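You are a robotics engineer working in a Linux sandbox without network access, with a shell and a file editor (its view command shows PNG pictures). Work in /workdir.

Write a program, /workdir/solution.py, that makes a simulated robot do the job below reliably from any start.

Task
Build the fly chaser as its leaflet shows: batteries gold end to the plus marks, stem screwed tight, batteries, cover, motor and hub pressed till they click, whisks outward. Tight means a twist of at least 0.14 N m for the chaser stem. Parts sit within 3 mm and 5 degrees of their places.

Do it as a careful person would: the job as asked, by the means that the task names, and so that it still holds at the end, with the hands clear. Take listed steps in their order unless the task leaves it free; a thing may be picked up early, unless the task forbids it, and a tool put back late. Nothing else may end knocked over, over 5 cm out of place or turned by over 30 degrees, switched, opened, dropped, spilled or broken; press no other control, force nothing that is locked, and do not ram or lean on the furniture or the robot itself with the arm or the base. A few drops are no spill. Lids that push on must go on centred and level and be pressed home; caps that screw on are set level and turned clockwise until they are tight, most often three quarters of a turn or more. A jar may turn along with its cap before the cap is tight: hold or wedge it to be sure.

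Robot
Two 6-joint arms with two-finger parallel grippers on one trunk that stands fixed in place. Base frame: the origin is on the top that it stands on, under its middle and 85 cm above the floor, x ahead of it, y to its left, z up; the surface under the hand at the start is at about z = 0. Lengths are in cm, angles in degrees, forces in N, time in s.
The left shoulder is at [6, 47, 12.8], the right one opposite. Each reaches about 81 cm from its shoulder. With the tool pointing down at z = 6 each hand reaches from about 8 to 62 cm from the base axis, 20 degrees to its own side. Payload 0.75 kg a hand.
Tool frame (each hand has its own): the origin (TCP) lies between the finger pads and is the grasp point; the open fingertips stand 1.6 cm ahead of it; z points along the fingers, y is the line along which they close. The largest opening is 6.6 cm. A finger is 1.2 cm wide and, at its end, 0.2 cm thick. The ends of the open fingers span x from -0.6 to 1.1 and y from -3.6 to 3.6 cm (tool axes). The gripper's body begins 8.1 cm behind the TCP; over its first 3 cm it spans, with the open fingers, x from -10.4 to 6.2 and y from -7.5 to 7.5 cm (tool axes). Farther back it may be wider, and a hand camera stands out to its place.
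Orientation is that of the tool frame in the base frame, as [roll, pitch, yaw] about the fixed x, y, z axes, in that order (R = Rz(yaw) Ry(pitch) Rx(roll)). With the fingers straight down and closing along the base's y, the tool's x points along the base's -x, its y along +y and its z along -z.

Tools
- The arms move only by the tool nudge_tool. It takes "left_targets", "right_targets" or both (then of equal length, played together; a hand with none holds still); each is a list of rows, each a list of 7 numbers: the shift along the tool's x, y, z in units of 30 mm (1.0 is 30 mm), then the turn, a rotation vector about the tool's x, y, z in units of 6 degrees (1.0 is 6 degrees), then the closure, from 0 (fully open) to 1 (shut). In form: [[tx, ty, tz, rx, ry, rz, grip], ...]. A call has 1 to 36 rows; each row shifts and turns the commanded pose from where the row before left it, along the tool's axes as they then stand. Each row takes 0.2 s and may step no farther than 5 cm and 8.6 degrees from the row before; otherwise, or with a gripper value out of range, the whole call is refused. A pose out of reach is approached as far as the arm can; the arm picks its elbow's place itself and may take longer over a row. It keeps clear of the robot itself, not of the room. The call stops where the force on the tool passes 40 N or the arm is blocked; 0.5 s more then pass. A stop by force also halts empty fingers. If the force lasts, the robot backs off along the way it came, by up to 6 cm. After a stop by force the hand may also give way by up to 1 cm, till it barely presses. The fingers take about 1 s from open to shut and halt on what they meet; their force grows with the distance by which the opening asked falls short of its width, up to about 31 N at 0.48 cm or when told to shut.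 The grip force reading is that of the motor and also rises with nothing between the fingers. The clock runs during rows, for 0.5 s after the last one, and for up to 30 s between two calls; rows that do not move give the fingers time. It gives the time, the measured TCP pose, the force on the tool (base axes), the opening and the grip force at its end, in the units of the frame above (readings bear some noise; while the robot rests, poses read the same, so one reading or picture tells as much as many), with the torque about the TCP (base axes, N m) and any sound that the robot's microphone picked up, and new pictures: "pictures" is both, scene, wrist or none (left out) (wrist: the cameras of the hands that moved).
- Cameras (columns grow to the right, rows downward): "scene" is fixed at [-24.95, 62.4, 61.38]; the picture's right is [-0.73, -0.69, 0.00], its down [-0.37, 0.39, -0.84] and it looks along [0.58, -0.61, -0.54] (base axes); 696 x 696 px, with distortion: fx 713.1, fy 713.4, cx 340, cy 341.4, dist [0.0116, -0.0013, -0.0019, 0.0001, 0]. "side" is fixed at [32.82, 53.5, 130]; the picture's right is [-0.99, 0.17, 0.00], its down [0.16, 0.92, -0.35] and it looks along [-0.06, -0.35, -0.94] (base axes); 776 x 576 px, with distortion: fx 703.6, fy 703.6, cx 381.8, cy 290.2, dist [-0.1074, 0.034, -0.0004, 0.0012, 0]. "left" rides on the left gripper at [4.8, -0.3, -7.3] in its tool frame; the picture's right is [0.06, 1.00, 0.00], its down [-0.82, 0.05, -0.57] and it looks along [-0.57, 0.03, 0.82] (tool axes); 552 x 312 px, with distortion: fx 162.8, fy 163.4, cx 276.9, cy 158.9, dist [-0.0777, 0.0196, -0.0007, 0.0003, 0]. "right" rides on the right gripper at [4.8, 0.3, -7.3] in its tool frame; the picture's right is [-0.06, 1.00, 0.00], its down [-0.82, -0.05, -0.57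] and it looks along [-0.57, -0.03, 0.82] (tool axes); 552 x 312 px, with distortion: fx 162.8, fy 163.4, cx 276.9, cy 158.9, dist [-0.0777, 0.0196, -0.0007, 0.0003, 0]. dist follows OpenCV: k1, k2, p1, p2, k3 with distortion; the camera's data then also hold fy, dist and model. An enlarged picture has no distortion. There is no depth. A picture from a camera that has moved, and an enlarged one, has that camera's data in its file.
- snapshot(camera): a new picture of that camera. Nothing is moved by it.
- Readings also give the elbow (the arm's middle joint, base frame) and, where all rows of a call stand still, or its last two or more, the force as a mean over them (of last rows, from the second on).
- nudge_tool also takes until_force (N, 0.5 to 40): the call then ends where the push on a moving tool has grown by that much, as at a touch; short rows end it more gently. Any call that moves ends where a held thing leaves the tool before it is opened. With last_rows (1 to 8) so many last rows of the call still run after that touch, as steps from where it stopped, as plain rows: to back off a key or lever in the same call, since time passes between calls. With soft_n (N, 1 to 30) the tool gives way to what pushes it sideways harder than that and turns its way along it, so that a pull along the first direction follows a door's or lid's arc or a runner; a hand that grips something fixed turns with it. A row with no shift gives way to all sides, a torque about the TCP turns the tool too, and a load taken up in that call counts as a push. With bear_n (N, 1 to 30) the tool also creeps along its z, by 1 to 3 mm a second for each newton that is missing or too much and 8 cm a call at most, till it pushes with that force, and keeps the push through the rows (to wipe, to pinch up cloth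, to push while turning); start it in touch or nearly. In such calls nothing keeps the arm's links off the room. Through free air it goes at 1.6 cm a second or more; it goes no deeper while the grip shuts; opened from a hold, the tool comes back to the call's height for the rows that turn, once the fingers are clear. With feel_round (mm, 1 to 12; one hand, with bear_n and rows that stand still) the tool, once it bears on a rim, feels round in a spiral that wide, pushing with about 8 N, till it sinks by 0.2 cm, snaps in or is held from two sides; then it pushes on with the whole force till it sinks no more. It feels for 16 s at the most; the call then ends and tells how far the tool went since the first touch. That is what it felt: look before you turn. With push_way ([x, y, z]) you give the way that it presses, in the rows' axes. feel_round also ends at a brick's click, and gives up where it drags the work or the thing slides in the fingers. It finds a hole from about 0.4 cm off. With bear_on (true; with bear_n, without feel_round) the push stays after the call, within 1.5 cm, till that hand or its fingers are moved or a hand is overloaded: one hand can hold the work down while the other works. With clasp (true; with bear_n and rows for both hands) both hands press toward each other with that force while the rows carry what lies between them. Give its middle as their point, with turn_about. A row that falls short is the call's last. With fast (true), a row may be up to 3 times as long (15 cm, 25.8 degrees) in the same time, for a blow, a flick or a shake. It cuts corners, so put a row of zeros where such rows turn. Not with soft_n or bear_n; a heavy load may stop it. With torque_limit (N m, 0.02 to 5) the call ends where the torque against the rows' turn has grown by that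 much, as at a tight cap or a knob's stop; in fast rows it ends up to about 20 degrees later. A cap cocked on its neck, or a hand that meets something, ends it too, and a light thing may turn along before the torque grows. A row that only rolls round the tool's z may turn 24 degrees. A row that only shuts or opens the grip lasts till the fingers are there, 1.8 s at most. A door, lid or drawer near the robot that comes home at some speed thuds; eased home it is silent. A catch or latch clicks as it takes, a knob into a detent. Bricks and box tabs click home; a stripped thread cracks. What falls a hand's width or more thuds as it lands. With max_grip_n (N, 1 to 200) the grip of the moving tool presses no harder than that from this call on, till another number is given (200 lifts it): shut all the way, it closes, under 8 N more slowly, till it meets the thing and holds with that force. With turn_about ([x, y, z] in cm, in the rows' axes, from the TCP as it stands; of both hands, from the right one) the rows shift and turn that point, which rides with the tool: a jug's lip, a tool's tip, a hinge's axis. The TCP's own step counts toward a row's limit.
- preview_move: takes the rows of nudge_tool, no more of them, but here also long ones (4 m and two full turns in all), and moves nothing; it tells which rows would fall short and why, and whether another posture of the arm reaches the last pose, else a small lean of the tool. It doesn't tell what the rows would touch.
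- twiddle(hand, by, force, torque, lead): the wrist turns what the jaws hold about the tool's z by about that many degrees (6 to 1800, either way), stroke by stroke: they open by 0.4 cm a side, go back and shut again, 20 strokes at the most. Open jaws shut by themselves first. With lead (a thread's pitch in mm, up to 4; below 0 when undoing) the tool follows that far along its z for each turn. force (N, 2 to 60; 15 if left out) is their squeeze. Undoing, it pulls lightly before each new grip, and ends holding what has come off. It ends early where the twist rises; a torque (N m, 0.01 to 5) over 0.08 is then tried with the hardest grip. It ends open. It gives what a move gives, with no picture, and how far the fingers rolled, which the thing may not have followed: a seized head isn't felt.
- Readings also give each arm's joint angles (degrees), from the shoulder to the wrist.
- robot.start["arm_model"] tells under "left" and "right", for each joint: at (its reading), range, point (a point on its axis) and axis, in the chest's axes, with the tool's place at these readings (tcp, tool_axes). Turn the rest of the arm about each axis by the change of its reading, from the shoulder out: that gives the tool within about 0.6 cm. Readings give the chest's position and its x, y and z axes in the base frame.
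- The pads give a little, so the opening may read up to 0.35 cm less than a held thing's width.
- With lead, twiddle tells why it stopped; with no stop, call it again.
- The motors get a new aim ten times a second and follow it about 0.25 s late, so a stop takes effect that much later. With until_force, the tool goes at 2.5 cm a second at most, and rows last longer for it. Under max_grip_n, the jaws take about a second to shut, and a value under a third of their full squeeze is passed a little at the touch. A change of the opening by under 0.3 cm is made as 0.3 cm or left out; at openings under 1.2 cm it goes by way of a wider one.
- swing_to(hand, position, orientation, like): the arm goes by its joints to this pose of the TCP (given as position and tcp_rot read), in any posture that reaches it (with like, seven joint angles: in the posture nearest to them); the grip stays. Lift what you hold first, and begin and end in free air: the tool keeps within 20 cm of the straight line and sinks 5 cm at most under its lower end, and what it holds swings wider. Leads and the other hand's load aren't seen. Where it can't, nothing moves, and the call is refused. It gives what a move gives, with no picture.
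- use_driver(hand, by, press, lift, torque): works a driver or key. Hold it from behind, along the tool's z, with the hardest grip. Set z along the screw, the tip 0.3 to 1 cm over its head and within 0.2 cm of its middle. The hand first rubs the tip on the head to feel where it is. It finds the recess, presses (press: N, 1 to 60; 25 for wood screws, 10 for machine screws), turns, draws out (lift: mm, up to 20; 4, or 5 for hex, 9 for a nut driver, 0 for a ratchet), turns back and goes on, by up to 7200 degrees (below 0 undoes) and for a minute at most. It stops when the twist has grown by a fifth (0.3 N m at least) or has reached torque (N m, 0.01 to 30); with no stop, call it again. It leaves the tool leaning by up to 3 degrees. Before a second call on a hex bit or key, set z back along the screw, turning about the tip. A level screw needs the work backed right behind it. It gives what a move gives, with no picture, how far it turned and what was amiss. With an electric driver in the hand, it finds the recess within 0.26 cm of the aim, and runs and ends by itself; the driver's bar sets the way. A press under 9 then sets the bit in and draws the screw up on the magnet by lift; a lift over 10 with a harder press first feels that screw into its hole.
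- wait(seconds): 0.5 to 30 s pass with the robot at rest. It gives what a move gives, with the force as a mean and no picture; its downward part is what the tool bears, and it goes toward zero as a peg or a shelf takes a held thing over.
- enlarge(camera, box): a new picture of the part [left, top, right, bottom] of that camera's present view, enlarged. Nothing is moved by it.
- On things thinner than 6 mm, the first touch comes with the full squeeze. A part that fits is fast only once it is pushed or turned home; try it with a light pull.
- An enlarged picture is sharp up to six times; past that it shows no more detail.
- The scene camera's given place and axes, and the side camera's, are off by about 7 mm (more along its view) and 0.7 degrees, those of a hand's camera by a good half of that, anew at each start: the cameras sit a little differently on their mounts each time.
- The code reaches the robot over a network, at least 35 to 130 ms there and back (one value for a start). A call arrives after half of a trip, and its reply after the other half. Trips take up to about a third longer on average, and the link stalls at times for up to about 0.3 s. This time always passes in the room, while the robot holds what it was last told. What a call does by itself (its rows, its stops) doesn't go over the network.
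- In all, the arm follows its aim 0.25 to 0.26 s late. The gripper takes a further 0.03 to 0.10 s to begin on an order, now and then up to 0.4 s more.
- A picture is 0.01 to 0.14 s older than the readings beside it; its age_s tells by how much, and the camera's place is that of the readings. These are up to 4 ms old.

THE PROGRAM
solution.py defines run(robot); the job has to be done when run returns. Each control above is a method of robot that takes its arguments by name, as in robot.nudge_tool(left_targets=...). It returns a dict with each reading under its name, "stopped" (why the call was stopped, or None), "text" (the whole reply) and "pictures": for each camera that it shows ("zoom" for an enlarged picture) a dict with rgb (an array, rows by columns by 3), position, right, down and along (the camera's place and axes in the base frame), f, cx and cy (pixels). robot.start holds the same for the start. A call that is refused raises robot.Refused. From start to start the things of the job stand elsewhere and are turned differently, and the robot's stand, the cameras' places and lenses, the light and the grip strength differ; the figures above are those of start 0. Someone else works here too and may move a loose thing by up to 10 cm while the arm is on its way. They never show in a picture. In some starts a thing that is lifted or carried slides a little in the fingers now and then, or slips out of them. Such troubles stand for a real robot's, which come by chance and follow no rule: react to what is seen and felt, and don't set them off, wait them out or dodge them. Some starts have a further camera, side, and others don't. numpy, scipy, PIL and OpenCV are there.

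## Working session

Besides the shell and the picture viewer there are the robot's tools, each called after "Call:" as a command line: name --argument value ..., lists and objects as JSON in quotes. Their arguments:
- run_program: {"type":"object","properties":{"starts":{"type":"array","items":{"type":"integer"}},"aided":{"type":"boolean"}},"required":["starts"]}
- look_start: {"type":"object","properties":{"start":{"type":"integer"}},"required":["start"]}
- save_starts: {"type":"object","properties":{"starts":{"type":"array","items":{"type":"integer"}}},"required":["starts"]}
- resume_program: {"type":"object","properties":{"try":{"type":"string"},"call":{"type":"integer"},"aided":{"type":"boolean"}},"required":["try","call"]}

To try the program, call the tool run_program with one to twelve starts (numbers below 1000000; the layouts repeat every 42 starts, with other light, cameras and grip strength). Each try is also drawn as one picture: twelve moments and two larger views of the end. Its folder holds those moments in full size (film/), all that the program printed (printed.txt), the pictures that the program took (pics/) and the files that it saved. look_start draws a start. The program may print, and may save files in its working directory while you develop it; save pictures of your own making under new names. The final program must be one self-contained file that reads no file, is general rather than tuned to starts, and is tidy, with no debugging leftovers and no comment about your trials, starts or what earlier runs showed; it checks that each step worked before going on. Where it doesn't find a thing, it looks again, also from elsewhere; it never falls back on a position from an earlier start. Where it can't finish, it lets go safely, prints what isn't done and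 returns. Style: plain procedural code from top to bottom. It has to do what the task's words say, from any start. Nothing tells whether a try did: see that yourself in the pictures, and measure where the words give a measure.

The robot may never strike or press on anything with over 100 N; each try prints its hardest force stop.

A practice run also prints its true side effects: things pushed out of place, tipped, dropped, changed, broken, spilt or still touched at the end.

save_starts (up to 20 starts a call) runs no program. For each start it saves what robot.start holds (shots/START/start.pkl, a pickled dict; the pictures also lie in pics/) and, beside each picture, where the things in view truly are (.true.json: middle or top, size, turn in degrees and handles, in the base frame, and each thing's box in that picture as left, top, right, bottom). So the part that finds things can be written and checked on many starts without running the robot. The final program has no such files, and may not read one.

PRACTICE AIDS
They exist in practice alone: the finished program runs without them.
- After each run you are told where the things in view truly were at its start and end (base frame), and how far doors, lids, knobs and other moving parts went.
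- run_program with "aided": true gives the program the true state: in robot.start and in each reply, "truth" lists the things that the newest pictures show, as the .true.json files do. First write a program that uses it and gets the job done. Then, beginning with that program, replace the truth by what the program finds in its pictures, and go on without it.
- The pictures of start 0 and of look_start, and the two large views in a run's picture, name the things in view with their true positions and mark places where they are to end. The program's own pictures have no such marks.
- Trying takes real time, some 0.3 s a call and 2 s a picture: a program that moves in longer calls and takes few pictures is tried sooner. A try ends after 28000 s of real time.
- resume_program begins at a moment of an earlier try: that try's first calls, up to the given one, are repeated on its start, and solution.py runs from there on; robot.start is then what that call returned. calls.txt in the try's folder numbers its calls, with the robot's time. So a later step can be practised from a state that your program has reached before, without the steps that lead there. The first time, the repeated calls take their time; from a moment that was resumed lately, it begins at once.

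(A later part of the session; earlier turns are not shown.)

Call:
run_program --starts '[24,0,4,7,8,28,35,9]' --aided true

```text
start 24: the program ran to its end; ended at 1180 s after 1061 calls; force stops 0; side effects: none; picture: runs/058_start24/film.png
truly, at the start (base frame, cm): fly chaser base middle [29.9, 9.8, 2.9], turned 100.0 degrees; pink fly whisk middle [32.2, 27.3, 2.4], turned -90.0 degrees; pink fly whisk middle [38.7, 27.3, 2.4], turned -90.0 degrees; chaser battery middle [33.9, 43.6, 0.7], turned -172.0 degrees; chaser battery middle [21.0, 29.9, 1.5], turned -62.0 degrees; battery cover middle [30.0, -12.3, 2.8], turned -161.0 degrees; chaser stem middle [37.7, -9.0, 7.5], turned 90.0 degrees; motor head middle [40.5, -23.8, 2.5], turned 127.0 degrees; red rotor hub middle [32.8, -24.4, 1.6], turned -137.0 degrees; small parts board middle [32.2, 6.0, 1.6], turned -90.0 degrees; fly chaser leaflet middle [58.0, -4.5, 13.3], turned -90.0 degrees; market dial scale pan middle [55.3, 28.7, 20.3], slid to 0.0 (shut 0.0, open 1.6); market dial scale middle [54.9, 28.6, 8.5], turned -82.0 degrees; order card middle [28.0, -32.0, 0.0], turned -90.0 degrees; cookie can lid middle [26.5, 43.5, 0.2], turned 90.0 degrees; label printer print button middle [51.0, 44.5, 7.8], slid to -0.0 (shut 0.0, open 0.2)
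truly, at the end (base frame, cm): fly chaser base middle [29.8, 10.3, 2.9], turned 100.0 degrees; pink fly whisk middle [23.0, 21.0, 21.4], turned 135.0 degrees; pink fly whisk middle [35.3, 8.8, 21.4], turned -45.0 degrees; chaser battery middle [28.8, 7.1, 4.1], turned 98.0 degrees; chaser battery middle [31.9, 7.6, 4.1], turned 100.0 degrees; battery cover middle [30.3, 7.4, 5.0], turned -80.0 degrees; chaser stem middle [29.1, 14.8, 10.1], turned 100.0 degrees; motor head middle [29.1, 14.9, 18.3], turned -99.0 degrees; red rotor hub middle [29.1, 14.9, 20.7], turned 135.0 degrees; cookie can lid middle [26.5, 43.5, 0.2], turned 90.0 degrees; order card middle [28.0, -32.0, 0.0], turned -90.0 degrees; empty cookie can middle [27.0, 54.0, 5.0], turned 90.0 degrees; wafer rolls bag middle [31.9, -48.9, 1.3]; cookie can lid middle [27.0, 65.0, 10.2], turned 90.0 degrees; market dial scale pan middle [55.3, 28.7, 20.3], slid to 0.0 (shut 0.0, open 1.6); impulse bag sealer press arm middle [55.0, -41.4, 13.2], turned to -24.0 degrees (shut -24.0, open 0.0)
truly, parts that move: market dial scale pan slides from 0 (shut) to 16 (open) mm: 0 at the start, 0 to 0 on the way, 0 at the end; label printer print button slides from 0 (shut) to 2 (open) mm: -0 at the start, -0 to -0 on the way, -0 at the end; impulse bag sealer press arm turns from -24 (shut) to 0 (open) degrees: -24 at the start, -24 to -24 on the way, -24 at the end; impulse bag sealer film dial turns from 0 (shut) to 90 (open) degrees: 0 at the start, 0 to 0 on the way, 0 at the end; label printer roll cover turns from 0 (shut) to 100 (open) degrees: -0 at the start, -0 to -0 on the way, -0 at the end; can seamer lifting lever turns from 0 (shut) to 50 (open) degrees: 0 at the start, 0 to 0 on the way, 0 at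 the end
battery: the fingers do not get at the battery
motor: the fingers missed the motor

start 0: the program ran to its end; ended at 1218 s after 1075 calls; force stops 0; side effects: none; picture: runs/058_start0/film.png
truly, at the start (base frame, cm): fly chaser base middle [23.0, -0.1, 2.8], turned -18.0 degrees; pink fly whisk middle [33.4, 30.1, 2.0], turned 146.0 degrees; pink fly whisk middle [40.5, 15.7, 2.3], turned 116.0 degrees; chaser battery middle [23.0, 29.3, 1.5], turned 61.0 degrees; chaser battery middle [48.8, 34.0, 0.7], turned 117.0 degrees; battery cover middle [21.6, -14.0, 2.8], turned -156.0 degrees; chaser stem middle [37.7, -14.0, 7.5], turned 90.0 degrees; motor head middle [46.2, -15.2, 1.6], turned 20.0 degrees; red rotor hub middle [29.5, -22.5, 1.6], turned -155.0 degrees; market dial scale pan middle [58.4, 22.7, 20.3], slid to 0.0 (shut 0.0, open 1.6); small parts board middle [32.2, 1.0, 1.6], turned -90.0 degrees; fly chaser leaflet middle [58.0, -9.5, 13.3], turned -90.0 degrees; market dial scale middle [58.0, 22.7, 8.5], turned -94.0 degrees; cookie can lid middle [26.5, 38.5, 0.2], turned 90.0 degrees; label printer print button middle [51.0, 39.5, 7.8], slid to -0.0 (shut 0.0, open 0.2); order card middle [28.0, -37.0, 0.0], turned -90.0 degrees
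truly, at the end (base frame, cm): fly chaser base middle [22.9, -0.2, 2.8], turned -20.0 degrees; pink fly whisk middle [30.7, -9.5, 21.6], turned -62.0 degrees; pink fly whisk middle [22.5, 5.9, 21.3], turned 118.0 degrees; chaser battery middle [19.5, -0.6, 3.9], turned -20.0 degrees; chaser battery middle [20.6, 2.3, 3.9], turned -20.0 degrees; battery cover middle [20.0, 0.8, 4.7], turned -20.0 degrees; chaser stem middle [27.0, -1.8, 10.1], turned -113.0 degrees; motor head middle [26.7, -1.8, 18.3], turned 75.0 degrees; red rotor hub middle [26.6, -1.8, 20.7], turned 118.0 degrees; empty cookie can middle [27.0, 49.0, 5.0], turned 90.0 degrees; cookie can lid middle [27.0, 60.0, 10.2], turned 90.0 degrees; cookie can lid middle [26.5, 38.5, 0.2], turned 90.0 degrees; order card middle [28.0, -37.0, 0.0], turned -90.0 degrees; cashew cookie middle [27.0, 60.0, 4.3], turned 90.0 degrees; wafer rolls bag middle [31.9, -53.9, 1.3]; full cookie can middle [27.0, 60.0, 5.0], turned 90.0 degrees
truly, parts that move: market dial scale pan slides from 0 (shut) to 16 (open) mm: 0 at the start, 0 to 0 on the way, 0 at the end; label printer print button slides from 0 (shut) to 2 (open) mm: -0 at the start, -0 to -0 on the way, -0 at the end; label printer roll cover turns from 0 (shut) to 100 (open) degrees: -0 at the start, -0 to -0 on the way, -0 at the end; impulse bag sealer press arm turns from -24 (shut) to 0 (open) degrees: -24 at the start, -24 to -24 on the way, -24 at the end; impulse bag sealer film dial turns from 0 (shut) to 90 (open) degrees: 0 at the start, 0 to 0 on the way, 0 at the end; can seamer lifting lever turns from 0 (shut) to 50 (open) degrees: 0 at the start, 0 to 0 on the way, 0 at the end
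battery: the fingers do not get at the battery
battery: no grasp brings the battery to its place
battery: the fingers do not get at the battery
motor: the motor and the stem do not show as they should
whisk: the fingers do not get at the whisk

start 4: the program ran to its end; ended at 1054 s after 968 calls; force stops 0; side effects: none; picture: runs/058_start4/film.png
truly, at the start (base frame, cm): fly chaser base middle [20.0, 7.9, 2.7], turned -156.0 degrees; pink fly whisk middle [32.2, 27.4, 2.4], turned -90.0 degrees; pink fly whisk middle [42.1, 34.1, 0.6], turned 123.0 degrees; chaser battery middle [26.4, 19.0, 1.5], turned -112.0 degrees; chaser battery middle [21.1, 38.3, 1.2], turned 98.0 degrees; battery cover middle [34.2, -22.9, 2.8], turned 160.0 degrees; chaser stem middle [37.7, -9.0, 7.5], turned 90.0 degrees; motor head middle [37.3, 5.8, 2.5], turned 113.0 degrees; red rotor hub middle [23.7, -20.4, 1.6], turned -15.0 degrees; small parts board middle [32.2, 6.0, 1.6], turned -90.0 degrees; market dial scale pan middle [60.8, 27.3, 20.3], slid to 0.0 (shut 0.0, open 1.6); label printer print button middle [51.0, 44.5, 7.8], slid to -0.0 (shut 0.0, open 0.2); market dial scale middle [60.5, 27.2, 8.5], turned -86.0 degrees; fly chaser leaflet middle [58.0, -4.5, 13.3], turned -90.0 degrees; cookie can lid middle [26.5, 43.5, 0.2], turned 90.0 degrees; label printer roll cover middle [58.3, 47.0, 10.4], turned to -0.0 degrees (shut 0.0, open 100.0)
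truly, at the end (base frame, cm): fly chaser base middle [19.5, 8.1, 2.6], turned -159.0 degrees; pink fly whisk middle [10.3, -1.5, 20.4], turned -114.0 degrees; pink fly whisk middle [17.5, 14.3, 21.1], turned 65.0 degrees; chaser battery middle [21.7, 10.7, 4.0], turned -159.0 degrees; chaser battery middle [22.8, 7.7, 4.1], turned -158.0 degrees; battery cover middle [22.2, 9.2, 4.9], turned 21.0 degrees; chaser stem middle [14.7, 6.4, 9.5], turned 5.0 degrees; motor head middle [14.2, 6.4, 17.6], turned 5.0 degrees; red rotor hub middle [14.0, 6.4, 20.1], turned -114.0 degrees; cookie can lid middle [26.5, 43.5, 0.2], turned 90.0 degrees; order card middle [28.0, -32.0, 0.0], turned -90.0 degrees; empty cookie can middle [27.0, 54.0, 5.0], turned 90.0 degrees; wafer rolls bag middle [32.0, -48.9, 1.3]; cookie can lid middle [27.0, 65.0, 10.2], turned 90.0 degrees; label printer print button middle [51.0, 44.5, 7.8], slid to -0.0 (shut 0.0, open 0.2); impulse bag sealer press arm middle [55.0, -41.4, 13.2], turned to -24.0 degrees (shut -24.0, open 0.0)
truly, parts that move: market dial scale pan slides from 0 (shut) to 16 (open) mm: 0 at the start, 0 to 0 on the way, 0 at the end; label printer print button slides from 0 (shut) to 2 (open) mm: -0 at the start, -0 to -0 on the way, -0 at the end; label printer roll cover turns from 0 (shut) to 100 (open) degrees: -0 at the start, -0 to -0 on the way, -0 at the end; impulse bag sealer press arm turns from -24 (shut) to 0 (open) degrees: -24 at the start, -24 to -24 on the way, -24 at the end; impulse bag sealer film dial turns from 0 (shut) to 90 (open) degrees: 0 at the start, 0 to 0 on the way, 0 at the end; can seamer lifting lever turns from 0 (shut) to 50 (open) degrees: 0 at the start, 0 to 0 on the way, 0 at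 the end
battery: the fingers do not get at the battery
stem: the way is out of reach

start 7: the program ran to its end; ended at 1095 s after 1160 calls; force stops 1, the hardest at 40 N; side effects: fly cell0 on the floor; picture: runs/058_start7/film.png
truly, at the start (base frame, cm): fly chaser base middle [21.0, -12.7, 2.7], turned 165.0 degrees; pink fly whisk middle [25.0, 21.1, 1.3], turned -29.0 degrees; pink fly whisk middle [38.7, 17.3, 2.4], turned -90.0 degrees; chaser battery middle [37.4, 30.4, 0.7], turned -176.0 degrees; chaser battery middle [44.9, 20.8, 1.3], turned -170.0 degrees; battery cover middle [25.4, -31.8, 2.8], turned -12.0 degrees; chaser stem middle [37.7, -19.0, 7.5], turned 90.0 degrees; motor head middle [39.5, -23.7, 2.4], turned -165.0 degrees; red rotor hub middle [35.5, -34.2, 1.6], turned -90.0 degrees; market dial scale pan middle [59.3, 17.5, 20.3], slid to 0.0 (shut 0.0, open 1.6); fly chaser leaflet middle [57.8, -14.9, 13.3], turned -88.0 degrees; small parts board middle [32.2, -4.0, 1.6], turned -90.0 degrees; impulse bag sealer press arm middle [55.0, -51.4, 13.2], turned to -24.0 degrees (shut -24.0, open 0.0); order card middle [28.0, -42.0, 0.0], turned -90.0 degrees; market dial scale middle [59.0, 17.5, 8.5], turned -92.0 degrees; cookie can lid middle [26.5, 33.5, 0.2], turned 90.0 degrees
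truly, at the end (base frame, cm): fly chaser base middle [20.4, -12.5, 2.7], turned 170.0 degrees; pink fly whisk middle [24.2, 20.7, 2.0], turned -37.0 degrees; pink fly whisk middle [38.6, 17.4, 2.4], turned -90.0 degrees; chaser battery middle [-35.1, 21.5, -84.3], turned -18.0 degrees; chaser battery middle [23.6, -11.5, 4.1], turned 170.0 degrees; battery cover middle [25.3, -31.7, 2.8], turned -12.0 degrees; chaser stem middle [37.6, -18.9, 7.5], turned 90.0 degrees; motor head middle [39.4, -23.7, 2.4], turned -165.0 degrees; red rotor hub middle [35.4, -34.1, 1.6], turned -90.0 degrees; empty cookie can middle [27.0, 44.0, 5.0], turned 90.0 degrees; cookie can lid middle [26.5, 33.5, 0.2], turned 90.0 degrees; order card middle [28.0, -42.0, 0.0], turned -90.0 degrees; cashew cookie middle [27.0, 55.0, 4.3], turned 90.0 degrees; full cookie can middle [27.0, 55.0, 5.0], turned 90.0 degrees; cashew cookie middle [27.0, 55.0, 3.4], turned 90.0 degrees; cashew cookie middle [27.0, 55.0, 2.5], turned 90.0 degrees
truly, parts that move: market dial scale pan slides from 0 (shut) to 16 (open) mm: 0 at the start, 0 to 0 on the way, 0 at the end; impulse bag sealer press arm turns from -24 (shut) to 0 (open) degrees: -24 at the start, -24 to -24 on the way, -24 at the end; label printer roll cover turns from 0 (shut) to 100 (open) degrees: -0 at the start, -0 to -0 on the way, -0 at the end; can seamer lifting lever turns from 0 (shut) to 50 (open) degrees: 0 at the start, 0 to 0 on the way, 0 at the end; label printer print button slides from 0 (shut) to 2 (open) mm: -0 at the start, -0 to -0 on the way, -0 at the end
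battery: the battery does not go in
battery: the battery has slid in the fingers
battery: the way is out of reach
battery: the battery slipped out of the fingers
battery: the battery is not in sight
battery: the battery is not in sight
battery: the battery is not in sight
battery: the battery is not in sight
battery: the battery is not in sight
battery: the battery is not in sight
battery: the battery is not in sight
battery: the battery is not in sight
battery: the battery is not in sight
battery: the battery is not in sight
battery: the battery is not in sight
battery: the battery is not in sight
Giving up: the battery is not home. Not fitted: battery, cover, stem, motor, hub, whisk, whisk.

start 8: the program ran to its end; ended at 1137 s after 1062 calls; force stops 0; side effects: none; picture: runs/058_start8/film.png
truly, at the start (base frame, cm): fly chaser base middle [16.2, 9.8, 2.8], turned 32.0 degrees; pink fly whisk middle [27.2, 27.4, 2.4], turned -90.0 degrees; pink fly whisk middle [33.7, 27.4, 2.4], turned -90.0 degrees; chaser battery middle [17.4, 27.4, 1.5], turned -32.0 degrees; chaser battery middle [22.3, 22.7, 1.5], turned -105.0 degrees; battery cover middle [25.1, -11.3, 2.8], turned -95.0 degrees; chaser stem middle [32.7, -9.0, 7.5], turned 90.0 degrees; motor head middle [34.4, 7.9, 2.4], turned -116.0 degrees; red rotor hub middle [23.2, -24.3, 1.6], turned 36.0 degrees; market dial scale pan middle [51.2, 29.2, 20.3], slid to 0.0 (shut 0.0, open 1.6); fly chaser leaflet middle [51.2, -3.7, 13.3], turned -90.0 degrees; small parts board middle [27.2, 6.0, 1.6], turned -90.0 degrees; market dial scale middle [50.8, 29.2, 8.5], turned -97.0 degrees; label printer print button middle [46.0, 44.5, 7.8], slid to -0.0 (shut 0.0, open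 0.2); cookie can lid middle [21.5, 43.5, 0.2], turned 90.0 degrees; label printer roll cover middle [53.3, 47.0, 10.4], turned to -0.0 degrees (shut 0.0, open 100.0)
truly, at the end (base frame, cm): fly chaser base middle [16.0, 10.2, 2.7], turned 34.0 degrees; pink fly whisk middle [16.5, 21.3, 21.2], turned 103.0 degrees; pink fly whisk middle [20.4, 4.4, 21.8], turned -77.0 degrees; chaser battery middle [12.6, 9.9, 3.7], turned 34.0 degrees; chaser battery middle [14.3, 7.3, 3.8], turned 33.0 degrees; battery cover middle [13.4, 8.6, 4.6], turned -146.0 degrees; chaser stem middle [19.3, 12.8, 10.2], turned 171.0 degrees; motor head middle [18.8, 12.8, 18.3], turned -166.0 degrees; red rotor hub middle [18.6, 12.9, 20.8], turned -77.0 degrees; cookie can lid middle [21.5, 43.5, 0.2], turned 90.0 degrees; order card middle [23.0, -32.0, 0.0], turned -90.0 degrees; market dial scale pan middle [51.2, 29.2, 20.3], slid to 0.0 (shut 0.0, open 1.6); empty cookie can middle [22.0, 54.0, 5.0], turned 90.0 degrees; wafer rolls bag middle [27.0, -48.9, 1.3]; impulse bag sealer press arm middle [50.0, -41.4, 13.2], turned to -24.0 degrees (shut -24.0, open 0.0); label printer print button middle [46.0, 44.5, 7.8], slid to -0.0 (shut 0.0, open 0.2)
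truly, parts that move: market dial scale pan slides from 0 (shut) to 16 (open) mm: 0 at the start, 0 to 0 on the way, 0 at the end; label printer print button slides from 0 (shut) to 2 (open) mm: -0 at the start, -0 to -0 on the way, -0 at the end; label printer roll cover turns from 0 (shut) to 100 (open) degrees: -0 at the start, -0 to -0 on the way, -0 at the end; impulse bag sealer press arm turns from -24 (shut) to 0 (open) degrees: -24 at the start, -24 to -24 on the way, -24 at the end; impulse bag sealer film dial turns from 0 (shut) to 90 (open) degrees: 0 at the start, 0 to 0 on the way, 0 at the end
whisk: the whisk slipped out of the fingers
whisk: the whisk does not go in

start 28: the program ran to its end; ended at 1110 s after 977 calls; force stops 0; side effects: none; picture: runs/058_start28/film.png
truly, at the start (base frame, cm): fly chaser base middle [27.4, 3.6, 2.9], turned -179.0 degrees; pink fly whisk middle [31.7, 27.5, 2.2], turned 76.0 degrees; pink fly whisk middle [38.7, 27.3, 2.4], turned -90.0 degrees; chaser battery middle [50.3, 23.0, 0.7], turned 80.0 degrees; chaser battery middle [22.2, 29.9, 1.5], turned 114.0 degrees; battery cover middle [23.7, -11.0, 2.8], turned -162.0 degrees; chaser stem middle [37.7, -9.0, 7.5], turned 90.0 degrees; motor head middle [46.9, -8.9, 1.6], turned 0.0 degrees; red rotor hub middle [31.3, -24.2, 1.6], turned -163.0 degrees; market dial scale pan middle [59.8, 28.6, 20.3], slid to 0.0 (shut 0.0, open 1.6); small parts board middle [32.2, 6.0, 1.6], turned -90.0 degrees; market dial scale middle [59.4, 28.5, 8.5], turned -77.0 degrees; cookie can lid middle [26.5, 43.5, 0.2], turned 90.0 degrees; fly chaser leaflet middle [58.0, -4.5, 13.3], turned -90.0 degrees; label printer roll cover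 middle [58.3, 47.0, 10.4], turned to -0.0 degrees (shut 0.0, open 100.0); label printer middle [53.3, 47.0, 5.1], turned -90.0 degrees
truly, at the end (base frame, cm): fly chaser base middle [27.4, 3.7, 2.9], turned 179.0 degrees; pink fly whisk middle [20.2, 12.2, 21.2], turned 108.0 degrees; pink fly whisk middle [25.7, -4.2, 21.7], turned -72.0 degrees; chaser battery middle [30.5, 2.1, 4.1], turned 179.0 degrees; chaser battery middle [30.5, 5.3, 4.1], turned -180.0 degrees; battery cover middle [30.4, 3.7, 5.0], turned 0.0 degrees; chaser stem middle [22.8, 3.8, 10.1], turned 116.0 degrees; motor head middle [22.9, 3.9, 18.3], turned -35.0 degrees; red rotor hub middle [22.9, 4.0, 20.7], turned 108.0 degrees; cookie can lid middle [26.5, 43.5, 0.2], turned 90.0 degrees; order card middle [28.0, -32.0, 0.0], turned -90.0 degrees; empty cookie can middle [27.0, 54.0, 5.0], turned 90.0 degrees; wafer rolls bag middle [31.9, -48.9, 1.3]; cookie can lid middle [27.0, 65.0, 10.2], turned 90.0 degrees; impulse bag sealer press arm middle [55.0, -41.4, 13.2], turned to -24.0 degrees (shut -24.0, open 0.0); cashew cookie middle [27.0, 65.0, 4.3], turned 90.0 degrees
truly, parts that move: market dial scale pan slides from 0 (shut) to 16 (open) mm: 0 at the start, 0 to 0 on the way, 0 at the end; label printer roll cover turns from 0 (shut) to 100 (open) degrees: -0 at the start, -0 to -0 on the way, -0 at the end; label printer print button slides from 0 (shut) to 2 (open) mm: -0 at the start, -0 to -0 on the way, -0 at the end; impulse bag sealer press arm turns from -24 (shut) to 0 (open) degrees: -24 at the start, -24 to -24 on the way, -24 at the end; impulse bag sealer film dial turns from 0 (shut) to 90 (open) degrees: 0 at the start, 0 to 0 on the way, 0 at the end
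battery: the fingers do not get at the battery
battery: no grasp brings the battery to its place
battery: the battery does not show in the fingers

start 35: the program ran to its end; ended at 1009 s after 908 calls; force stops 0; side effects: none; picture: runs/058_start35/film.png
truly, at the start (base frame, cm): fly chaser base middle [20.9, 2.8, 2.7], turned 15.0 degrees; pink fly whisk middle [32.2, 27.4, 2.4], turned -90.0 degrees; pink fly whisk middle [38.7, 27.4, 2.4], turned -90.0 degrees; chaser battery middle [20.0, 32.4, 1.4], turned -1.0 degrees; chaser battery middle [23.3, 26.4, 1.5], turned 27.0 degrees; battery cover middle [21.1, -10.3, 2.8], turned 20.0 degrees; chaser stem middle [37.7, -9.0, 7.5], turned 90.0 degrees; motor head middle [36.3, -21.4, 2.4], turned 133.0 degrees; red rotor hub middle [28.4, -27.3, 1.0], turned 19.0 degrees; fly chaser leaflet middle [56.2, -3.9, 13.3], turned -89.0 degrees; small parts board middle [32.2, 6.0, 1.6], turned -90.0 degrees; order card middle [28.0, -32.0, 0.0], turned -90.0 degrees; market dial scale pan middle [56.9, 28.3, 20.3], slid to 0.0 (shut 0.0, open 1.6); market dial scale middle [56.6, 28.3, 8.5], turned -95.0 degrees; cookie can lid middle [26.5, 43.5, 0.2], turned 90.0 degrees; impulse bag sealer press arm middle [55.0, -41.4, 13.2], turned to -24.0 degrees (shut -24.0, open 0.0)
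truly, at the end (base frame, cm): fly chaser base middle [20.8, 3.0, 2.7], turned 15.0 degrees; pink fly whisk middle [32.5, 1.3, 21.9], turned -20.0 degrees; pink fly whisk middle [16.2, 7.1, 20.9], turned 160.0 degrees; chaser battery middle [17.5, 3.7, 3.8], turned 14.0 degrees; chaser battery middle [18.3, 0.6, 3.8], turned 15.0 degrees; battery cover middle [17.8, 2.2, 4.6], turned -164.0 degrees; chaser stem middle [24.9, 4.2, 10.1], turned 102.0 degrees; motor head middle [24.5, 4.2, 18.3], turned -150.0 degrees; red rotor hub middle [24.4, 4.2, 20.7], turned 160.0 degrees; cookie can lid middle [26.5, 43.5, 0.2], turned 90.0 degrees; empty cookie can middle [27.0, 54.0, 5.0], turned 90.0 degrees; order card middle [28.0, -32.0, 0.0], turned -90.0 degrees; wafer rolls bag middle [32.0, -48.9, 1.3]; cookie can lid middle [27.0, 65.0, 10.2], turned 90.0 degrees; market dial scale pan middle [56.9, 28.3, 20.3], slid to 0.0 (shut 0.0, open 1.6); impulse bag sealer press arm middle [55.0, -41.4, 13.2], turned to -24.0 degrees (shut -24.0, open 0.0)
truly, parts that move: market dial scale pan slides from 0 (shut) to 16 (open) mm: 0 at the start, 0 to 0 on the way, 0 at the end; impulse bag sealer press arm turns from -24 (shut) to 0 (open) degrees: -24 at the start, -24 to -24 on the way, -24 at the end; label printer roll cover turns from 0 (shut) to 100 (open) degrees: -0 at the start, -0 to -0 on the way, -0 at the end; label printer print button slides from 0 (shut) to 2 (open) mm: -0 at the start, -0 to -0 on the way, -0 at the end; impulse bag sealer film dial turns from 0 (shut) to 90 (open) degrees: 0 at the start, 0 to 0 on the way, 0 at the end

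start 9: the program ran to its end; ended at 1261 s after 1215 calls; force stops 0; side effects: none; picture: runs/058_start9/film.png
truly, at the start (base frame, cm): fly chaser base middle [22.2, 8.1, 2.9], turned -61.0 degrees; pink fly whisk middle [32.7, 27.2, 2.4], turned -90.0 degrees; pink fly whisk middle [44.3, 27.9, 1.8], turned -118.0 degrees; chaser battery middle [19.7, 37.8, 0.7], turned 71.0 degrees; chaser battery middle [36.9, 31.3, 1.5], turned 104.0 degrees; battery cover middle [23.6, -9.1, 2.8], turned 150.0 degrees; chaser stem middle [38.5, -9.1, 7.5], turned 90.0 degrees; motor head middle [40.5, -18.9, 2.4], turned -180.0 degrees; red rotor hub middle [34.5, -20.4, 1.6], turned -19.0 degrees; market dial scale pan middle [57.0, 27.2, 20.3], slid to 0.0 (shut 0.0, open 1.6); small parts board middle [32.9, 5.9, 1.6], turned -90.0 degrees; market dial scale middle [56.7, 27.2, 8.5], turned -89.0 degrees; label printer print button middle [51.0, 44.5, 7.8], slid to -0.0 (shut 0.0, open 0.2); cookie can lid middle [26.5, 43.5, 0.2], turned 90.0 degrees; fly chaser leaflet middle [57.3, -4.4, 13.3], turned -89.0 degrees; label printer roll cover middle [58.3, 47.0, 10.4], turned to -0.0 degrees (shut 0.0, open 100.0)
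truly, at the end (base frame, cm): fly chaser base middle [22.1, 8.2, 2.9], turned -62.0 degrees; pink fly whisk middle [21.8, -4.0, 21.6], turned -106.0 degrees; pink fly whisk middle [26.7, 12.6, 21.3], turned 74.0 degrees; chaser battery middle [22.1, 11.6, 4.1], turned -62.0 degrees; chaser battery middle [19.3, 10.1, 4.1], turned -62.0 degrees; battery cover middle [20.7, 10.8, 5.0], turned -61.0 degrees; chaser stem middle [24.3, 4.2, 10.1], turned 84.0 degrees; motor head middle [24.3, 4.2, 18.3], turned -116.0 degrees; red rotor hub middle [24.3, 4.3, 20.7], turned -106.0 degrees; cookie can lid middle [26.5, 43.5, 0.2], turned 90.0 degrees; order card middle [28.0, -32.0, 0.0], turned -90.0 degrees; empty cookie can middle [27.0, 54.0, 5.0], turned 90.0 degrees; wafer rolls bag middle [32.0, -48.9, 1.3]; cookie can lid middle [27.0, 65.0, 10.2], turned 90.0 degrees; label printer print button middle [51.0, 44.5, 7.8], slid to -0.0 (shut 0.0, open 0.2); impulse bag sealer press arm middle [55.0, -41.4, 13.2], turned to -24.0 degrees (shut -24.0, open 0.0)
truly, parts that move: market dial scale pan slides from 0 (shut) to 16 (open) mm: 0 at the start, 0 to 0 on the way, -0 at the end; label printer print button slides from 0 (shut) to 2 (open) mm: -0 at the start, -0 to -0 on the way, -0 at the end; label printer roll cover turns from 0 (shut) to 100 (open) degrees: -0 at the start, -0 to -0 on the way, -0 at the end; impulse bag sealer press arm turns from -24 (shut) to 0 (open) degrees: -24 at the start, -24 to -24 on the way, -24 at the end; impulse bag sealer film dial turns from 0 (shut) to 90 (open) degrees: 0 at the start, 0 to 0 on the way, 0 at the end
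cover: the cover is not where it should be
cover: the cover does not go in
cover: the cover is not where it should be
hub: the fingers do not get at the hub
```

```bash
cd /workdir/runs; for d in 058*; do echo == $d; grep 'TROUBLE\|END\|HOME' $d/log.txt | cut -c1-330 | sed 's/HOME \([a-z]*\).*/\1/' | tr '\n' ';'; echo; done
```

```text
== 058_start0
168 battery;193 TROUBLE the fingers do not get at the battery;216 TROUBLE no grasp brings the battery to its place;251 TROUBLE the fingers do not get at the battery;370 battery;454 cover;610 stem;645 TROUBLE the motor and the stem do not show as they should;769 motor;859 hub;928 whisk;946 TROUBLE the fingers do not get at the whisk;1070 whisk;1074 END base[22.9, -0.2, 2.8]/-20/2 cover[20.0, 0.8, 4.7]/-20/2 stem[27.0, -1.8, 10.1]/-113/2 motor[26.7, -1.8, 18.3]/75/2 hub[26.6, -1.8, 20.7]/118/2 whisk[30.7, -9.5, 21.6]/-62/2 whisk[22.5, 5.9, 21.3]/118/4;
== 058_start24
171 battery;190 TROUBLE the fingers do not get at the battery;293 battery;379 cover;585 stem;607 TROUBLE the fingers missed the motor;778 motor;901 hub;973 whisk;1055 whisk;1060 END base[29.8, 10.3, 2.9]/100/0 cover[30.3, 7.4, 5.0]/-80/0 stem[29.1, 14.8, 10.1]/100/0 motor[29.1, 14.9, 18.3]/-99/0 hub[29.1, 14.9, 20.7]/135/0 whisk[23.0, 21.0, 21.4]/135/3 whisk[35.3, 8.8, 21.4]/-45/3;
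== 058_start28
174 battery;192 TROUBLE the fingers do not get at the battery;211 TROUBLE no grasp brings the battery to its place;293 TROUBLE the battery does not show in the fingers;405 battery;494 cover;633 stem;754 motor;842 hub;904 whisk;972 whisk;977 END base[27.4, 3.7, 2.9]/179/0 cover[30.4, 3.7, 5.0]/0/0 stem[22.8, 3.8, 10.1]/116/0 motor[22.9, 3.9, 18.3]/-35/2 hub[22.9, 4.0, 20.7]/108/2 whisk[20.2, 12.2, 21.2]/108/5 whisk[25.7, -4.2, 21.7]/-72/2;
== 058_start35
185 battery;253 battery;329 cover;474 stem;614 motor;734 hub;796 whisk;904 whisk;908 END base[20.8, 3.0, 2.7]/15/3 cover[17.8, 2.2, 4.6]/-164/3 stem[24.9, 4.2, 10.1]/102/3 motor[24.5, 4.2, 18.3]/-150/4 hub[24.4, 4.2, 20.7]/160/4 whisk[32.5, 1.3, 21.9]/-20/1 whisk[16.2, 7.1, 20.9]/160/6;
== 058_start4
122 TROUBLE the fingers do not get at the battery;218 battery;296 battery;442 cover;470 TROUBLE the way is out of reach;605 stem;719 motor;825 hub;888 whisk;963 whisk;967 END base[19.5, 8.1, 2.6]/-159/4 cover[22.2, 9.2, 4.9]/21/4 stem[14.7, 6.4, 9.5]/5/4 motor[14.2, 6.4, 17.6]/5/4 hub[14.0, 6.4, 20.1]/-114/4 whisk[10.3, -1.5, 20.4]/-114/6 whisk[17.5, 14.3, 21.1]/65/3;
== 058_start7
284 TROUBLE the battery does not go in;416 battery;454 TROUBLE the battery has slid in the fingers;474 TROUBLE the way is out of reach;490 TROUBLE the battery slipped out of the fingers;586 TROUBLE the battery is not in sight;633 TROUBLE the battery is not in sight;688 TROUBLE the battery is not in sight;738 TROUBLE the battery is not in sight;789 TROUBLE the battery is not in sight;843 TROUBLE the battery is not in sight;898 TROUBLE the battery is not in sight;949 TROUBLE the battery is not in sight;1000 TROUBLE the battery is not in sight;1051 TROUBLE the battery is not in sight;1102 TROUBLE the battery is not in sight;1155 TROUBLE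 the battery is not in sight;1160 END base[20.4, -12.5, 2.7]/170/3 cover[25.3, -31.7, 2.8]/-12/0 stem[37.6, -18.9, 7.5]/90/0 motor[39.4, -23.7, 2.4]/-165/90 hub[35.4, -34.1, 1.6]/-90/0 whisk[24.2, 20.7, 2.0]/-37/78 whisk[38.6, 17.4, 2.4]/-90/0;
== 058_start8
180 battery;255 battery;337 cover;481 stem;620 motor;708 hub;733 TROUBLE the whisk slipped out of the fingers;932 TROUBLE the whisk does not go in;995 whisk;1056 whisk;1061 END base[16.0, 10.2, 2.7]/34/4 cover[13.4, 8.6, 4.6]/-146/4 stem[19.3, 12.8, 10.2]/171/4 motor[18.8, 12.8, 18.3]/-166/5 hub[18.6, 12.9, 20.8]/-77/5 whisk[16.5, 21.3, 21.2]/103/6 whisk[20.4, 4.4, 21.8]/-77/4;
== 058_start9
185 battery;262 battery;271 TROUBLE the cover is not where it should be;460 TROUBLE the cover does not go in;565 TROUBLE the cover is not where it should be;648 cover;794 stem;894 motor;914 TROUBLE the fingers do not get at the hub;1030 hub;1094 whisk;1209 whisk;1213 END base[22.1, 8.2, 2.9]/-62/0 cover[20.7, 10.8, 5.0]/-61/0 stem[24.3, 4.2, 10.1]/84/0 motor[24.3, 4.2, 18.3]/-116/1 hub[24.3, 4.3, 20.7]/-106/1 whisk[21.8, -4.0, 21.6]/-106/2 whisk[26.7, 12.6, 21.3]/74/4;
```

```bash
cd /workdir/runs; awk '$1>=416 && $1<=560' 058_start7/log.txt | cut -c1-190 | head -60; ls 058_start7 | grep -v fit | tr '\n' ' '; sed -n 452,495p 058_start7/calls.txt | tr '\n' ';'
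```

```text
416 battery  m0.64 d[0.36 0.21 0.1 ] yaw 0 tilt 6/8
416   by base 0.6 [-0.16  0.   -0.01  0.45  0.18  0.35]
416 misfit [-0.   -0.01  0.04] 1.17
416 HOME battery [([37.4, 30.4, 0.7], -176.0, 136), ([23.6, -11.5, 4.1], 170.0, 8)]
425 battery  m0.82 d[0.12 0.33 0.05] yaw 1 tilt 3/136
425   by board 0.77 [-0.13  0.02 -0.29 -0.01  0.    0.01]
425 misfit [ -6.01 -46.92  -3.96] 14.54
425 plan left direct 13.47 [0.44 0.23 1.1 ] [ 0.2   0.17 -0.96] 1.44 1.8 
430 hover 0.94 126 [ 0.06 -0.12  0.26  0.84  1.1   0.01]
436 creep 178:5,0/0 168:3,7/0 88:-43,48/3 39:-34,30/3 1:-17,13/2 [-0.09  0.03  0.01]
437 shut 1.32 28.7
440 held 0.95 [-0.09 -0.    0.05 -3.18 -1.53 -0.62]
440 carry left handover 22.55
440 meet 22.55 [-0.2  -0.44 -0.99] [0.   0.41 0.91]
446 held 0.83 [  0.01   0.01  -0.   -10.29   1.41  -2.79]
454 held 0.7 [-0.13  0.49  0.05  2.94 -6.08 -4.98]
454 TROUBLE the battery has slid in the fingers
466 chaser 0.68 [ 0.02  0.01 -0.11 -0.49 -0.77  0.08]
467 held 0.78 [ 0.14 -0.52  0.02 -1.64  4.77  6.38]
467 carry left direct 8.45
474 held 0.89 [ -0.     0.02  -0.   -12.58  -0.03  -2.95]
474 TROUBLE the way is out of reach
486 chaser 0.73 [-0.02  0.02  0.1   0.53  0.54 -0.17]
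487 held 0.79 [-0.02 -0.01  0.31  1.89  0.22 -0.23]
487 carry left direct 8.1
490 swing_to {'stopped': 'stopped (left hand): the held thing left the tool; the commanded pose is now the measured ', 'heard': 'thud'}
490 TROUBLE the battery slipped out of the fingers
492 swing_to {'heard': 'thud'}
493 nudge_tool {'heard': 'thud, thud'}
494 swing_to {'heard': 'thud'}
499 chaser 0.71 [-0.04 -0.01  0.02 -0.    0.45  0.37]
544 found whisk[39. 18.  3.]0.86 motor[ 40. -23.   3.]0.50 hub[ 36. -34.   2.]0.68 cover[ 26. -32.   3.]0.65 stem[ 38. -19.   8.]0.60 whisk[24. 21.  2.]0.67
calls.txt ck_0101_stock.pkl ck_0122_battery.pkl ck_0365_battery.pkl ck_0409_battery.pkl ck_0416_battery_home.pkl ck_0438_battery.pkl film film.png log.txt pics printed.txt rec.pkl rec1.pkl rec2.pkl rec3.pkl solution.py 452 449.1 s swing_to;453 450.2 s wait;454 450.4 s enlarge;455 452.3 s nudge_tool;456 453.7 s nudge_tool;457 457.7 s nudge_tool;458 459.7 s nudge_tool;459 461.5 s swing_to;460 462.4 s nudge_tool;461 464.3 s swing_to;462 465.4 s wait;463 465.6 s enlarge;464 467.4 s swing_to;465 468.5 s wait;466 468.6 s enlarge;467 469.1 s enlarge;468 471.4 s swing_to;469 473.4 s swing_to;470 474.9 s swing_to;471 476.3 s swing_to;472 477.8 s swing_to;473 478.9 s wait;474 479.0 s enlarge;475 480.7 s nudge_tool;476 482.1 s nudge_tool;477 483.6 s swing_to;478 485.1 s swing_to;479 486.5 s swing_to;480 487.3 s nudge_tool;481 488.9 s swing_to;482 490.0 s wait;483 490.1 s enlarge;484 492.1 s swing_to;485 493.2 s wait;486 493.4 s enlarge;487 493.8 s enlarge;488 495.4 s swing_to;489 496.7 s swing_to;490 498.1 s swing_to;491 499.6 s nudge_tool;492 500.7 s swing_to;493 501.6 s nudge_tool;494 503.1 s swing_to;495 504.2 s wait;
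```

```bash
cd /workdir; wc -l src/*.py dev/lib.py; ls runs | tail -20; cat solution.py; cat dev/s.sh
```

```text
    80 src/a_math.py
   140 src/b_shapes.py
   261 src/c_fit.py
   121 src/d_arm.py
   292 src/e_move.py
   171 src/f_look.py
   161 src/g_find.py
   108 src/h_room.py
   258 src/i_grasp.py
   227 src/j_hold.py
   194 src/j_seat.py
   222 src/k_job.py
   167 dev/lib.py
  2402 total
048_start4
048_start7
048_start8
049_start0
050_start0
051_start0
052_start0
053_start0
054_start0
055_start0
056_start0
057_start0
058_start0
058_start24
058_start28
058_start35
058_start4
058_start7
058_start8
058_start9
exec(open('/workdir/dev/lib.py').read())
def run(robot): run_job(Rec(robot))
#!/bin/bash
# short summary of runs
for d in "$@"; do echo "== $d"; cut -c1-150 $d/log.txt | grep 'TROUBLE\|END\|HOME\| plan \| carry \|chaser\|found\|heard\|stopped\| lay \|meet' | sed 's/nudge_tool //'; done
```

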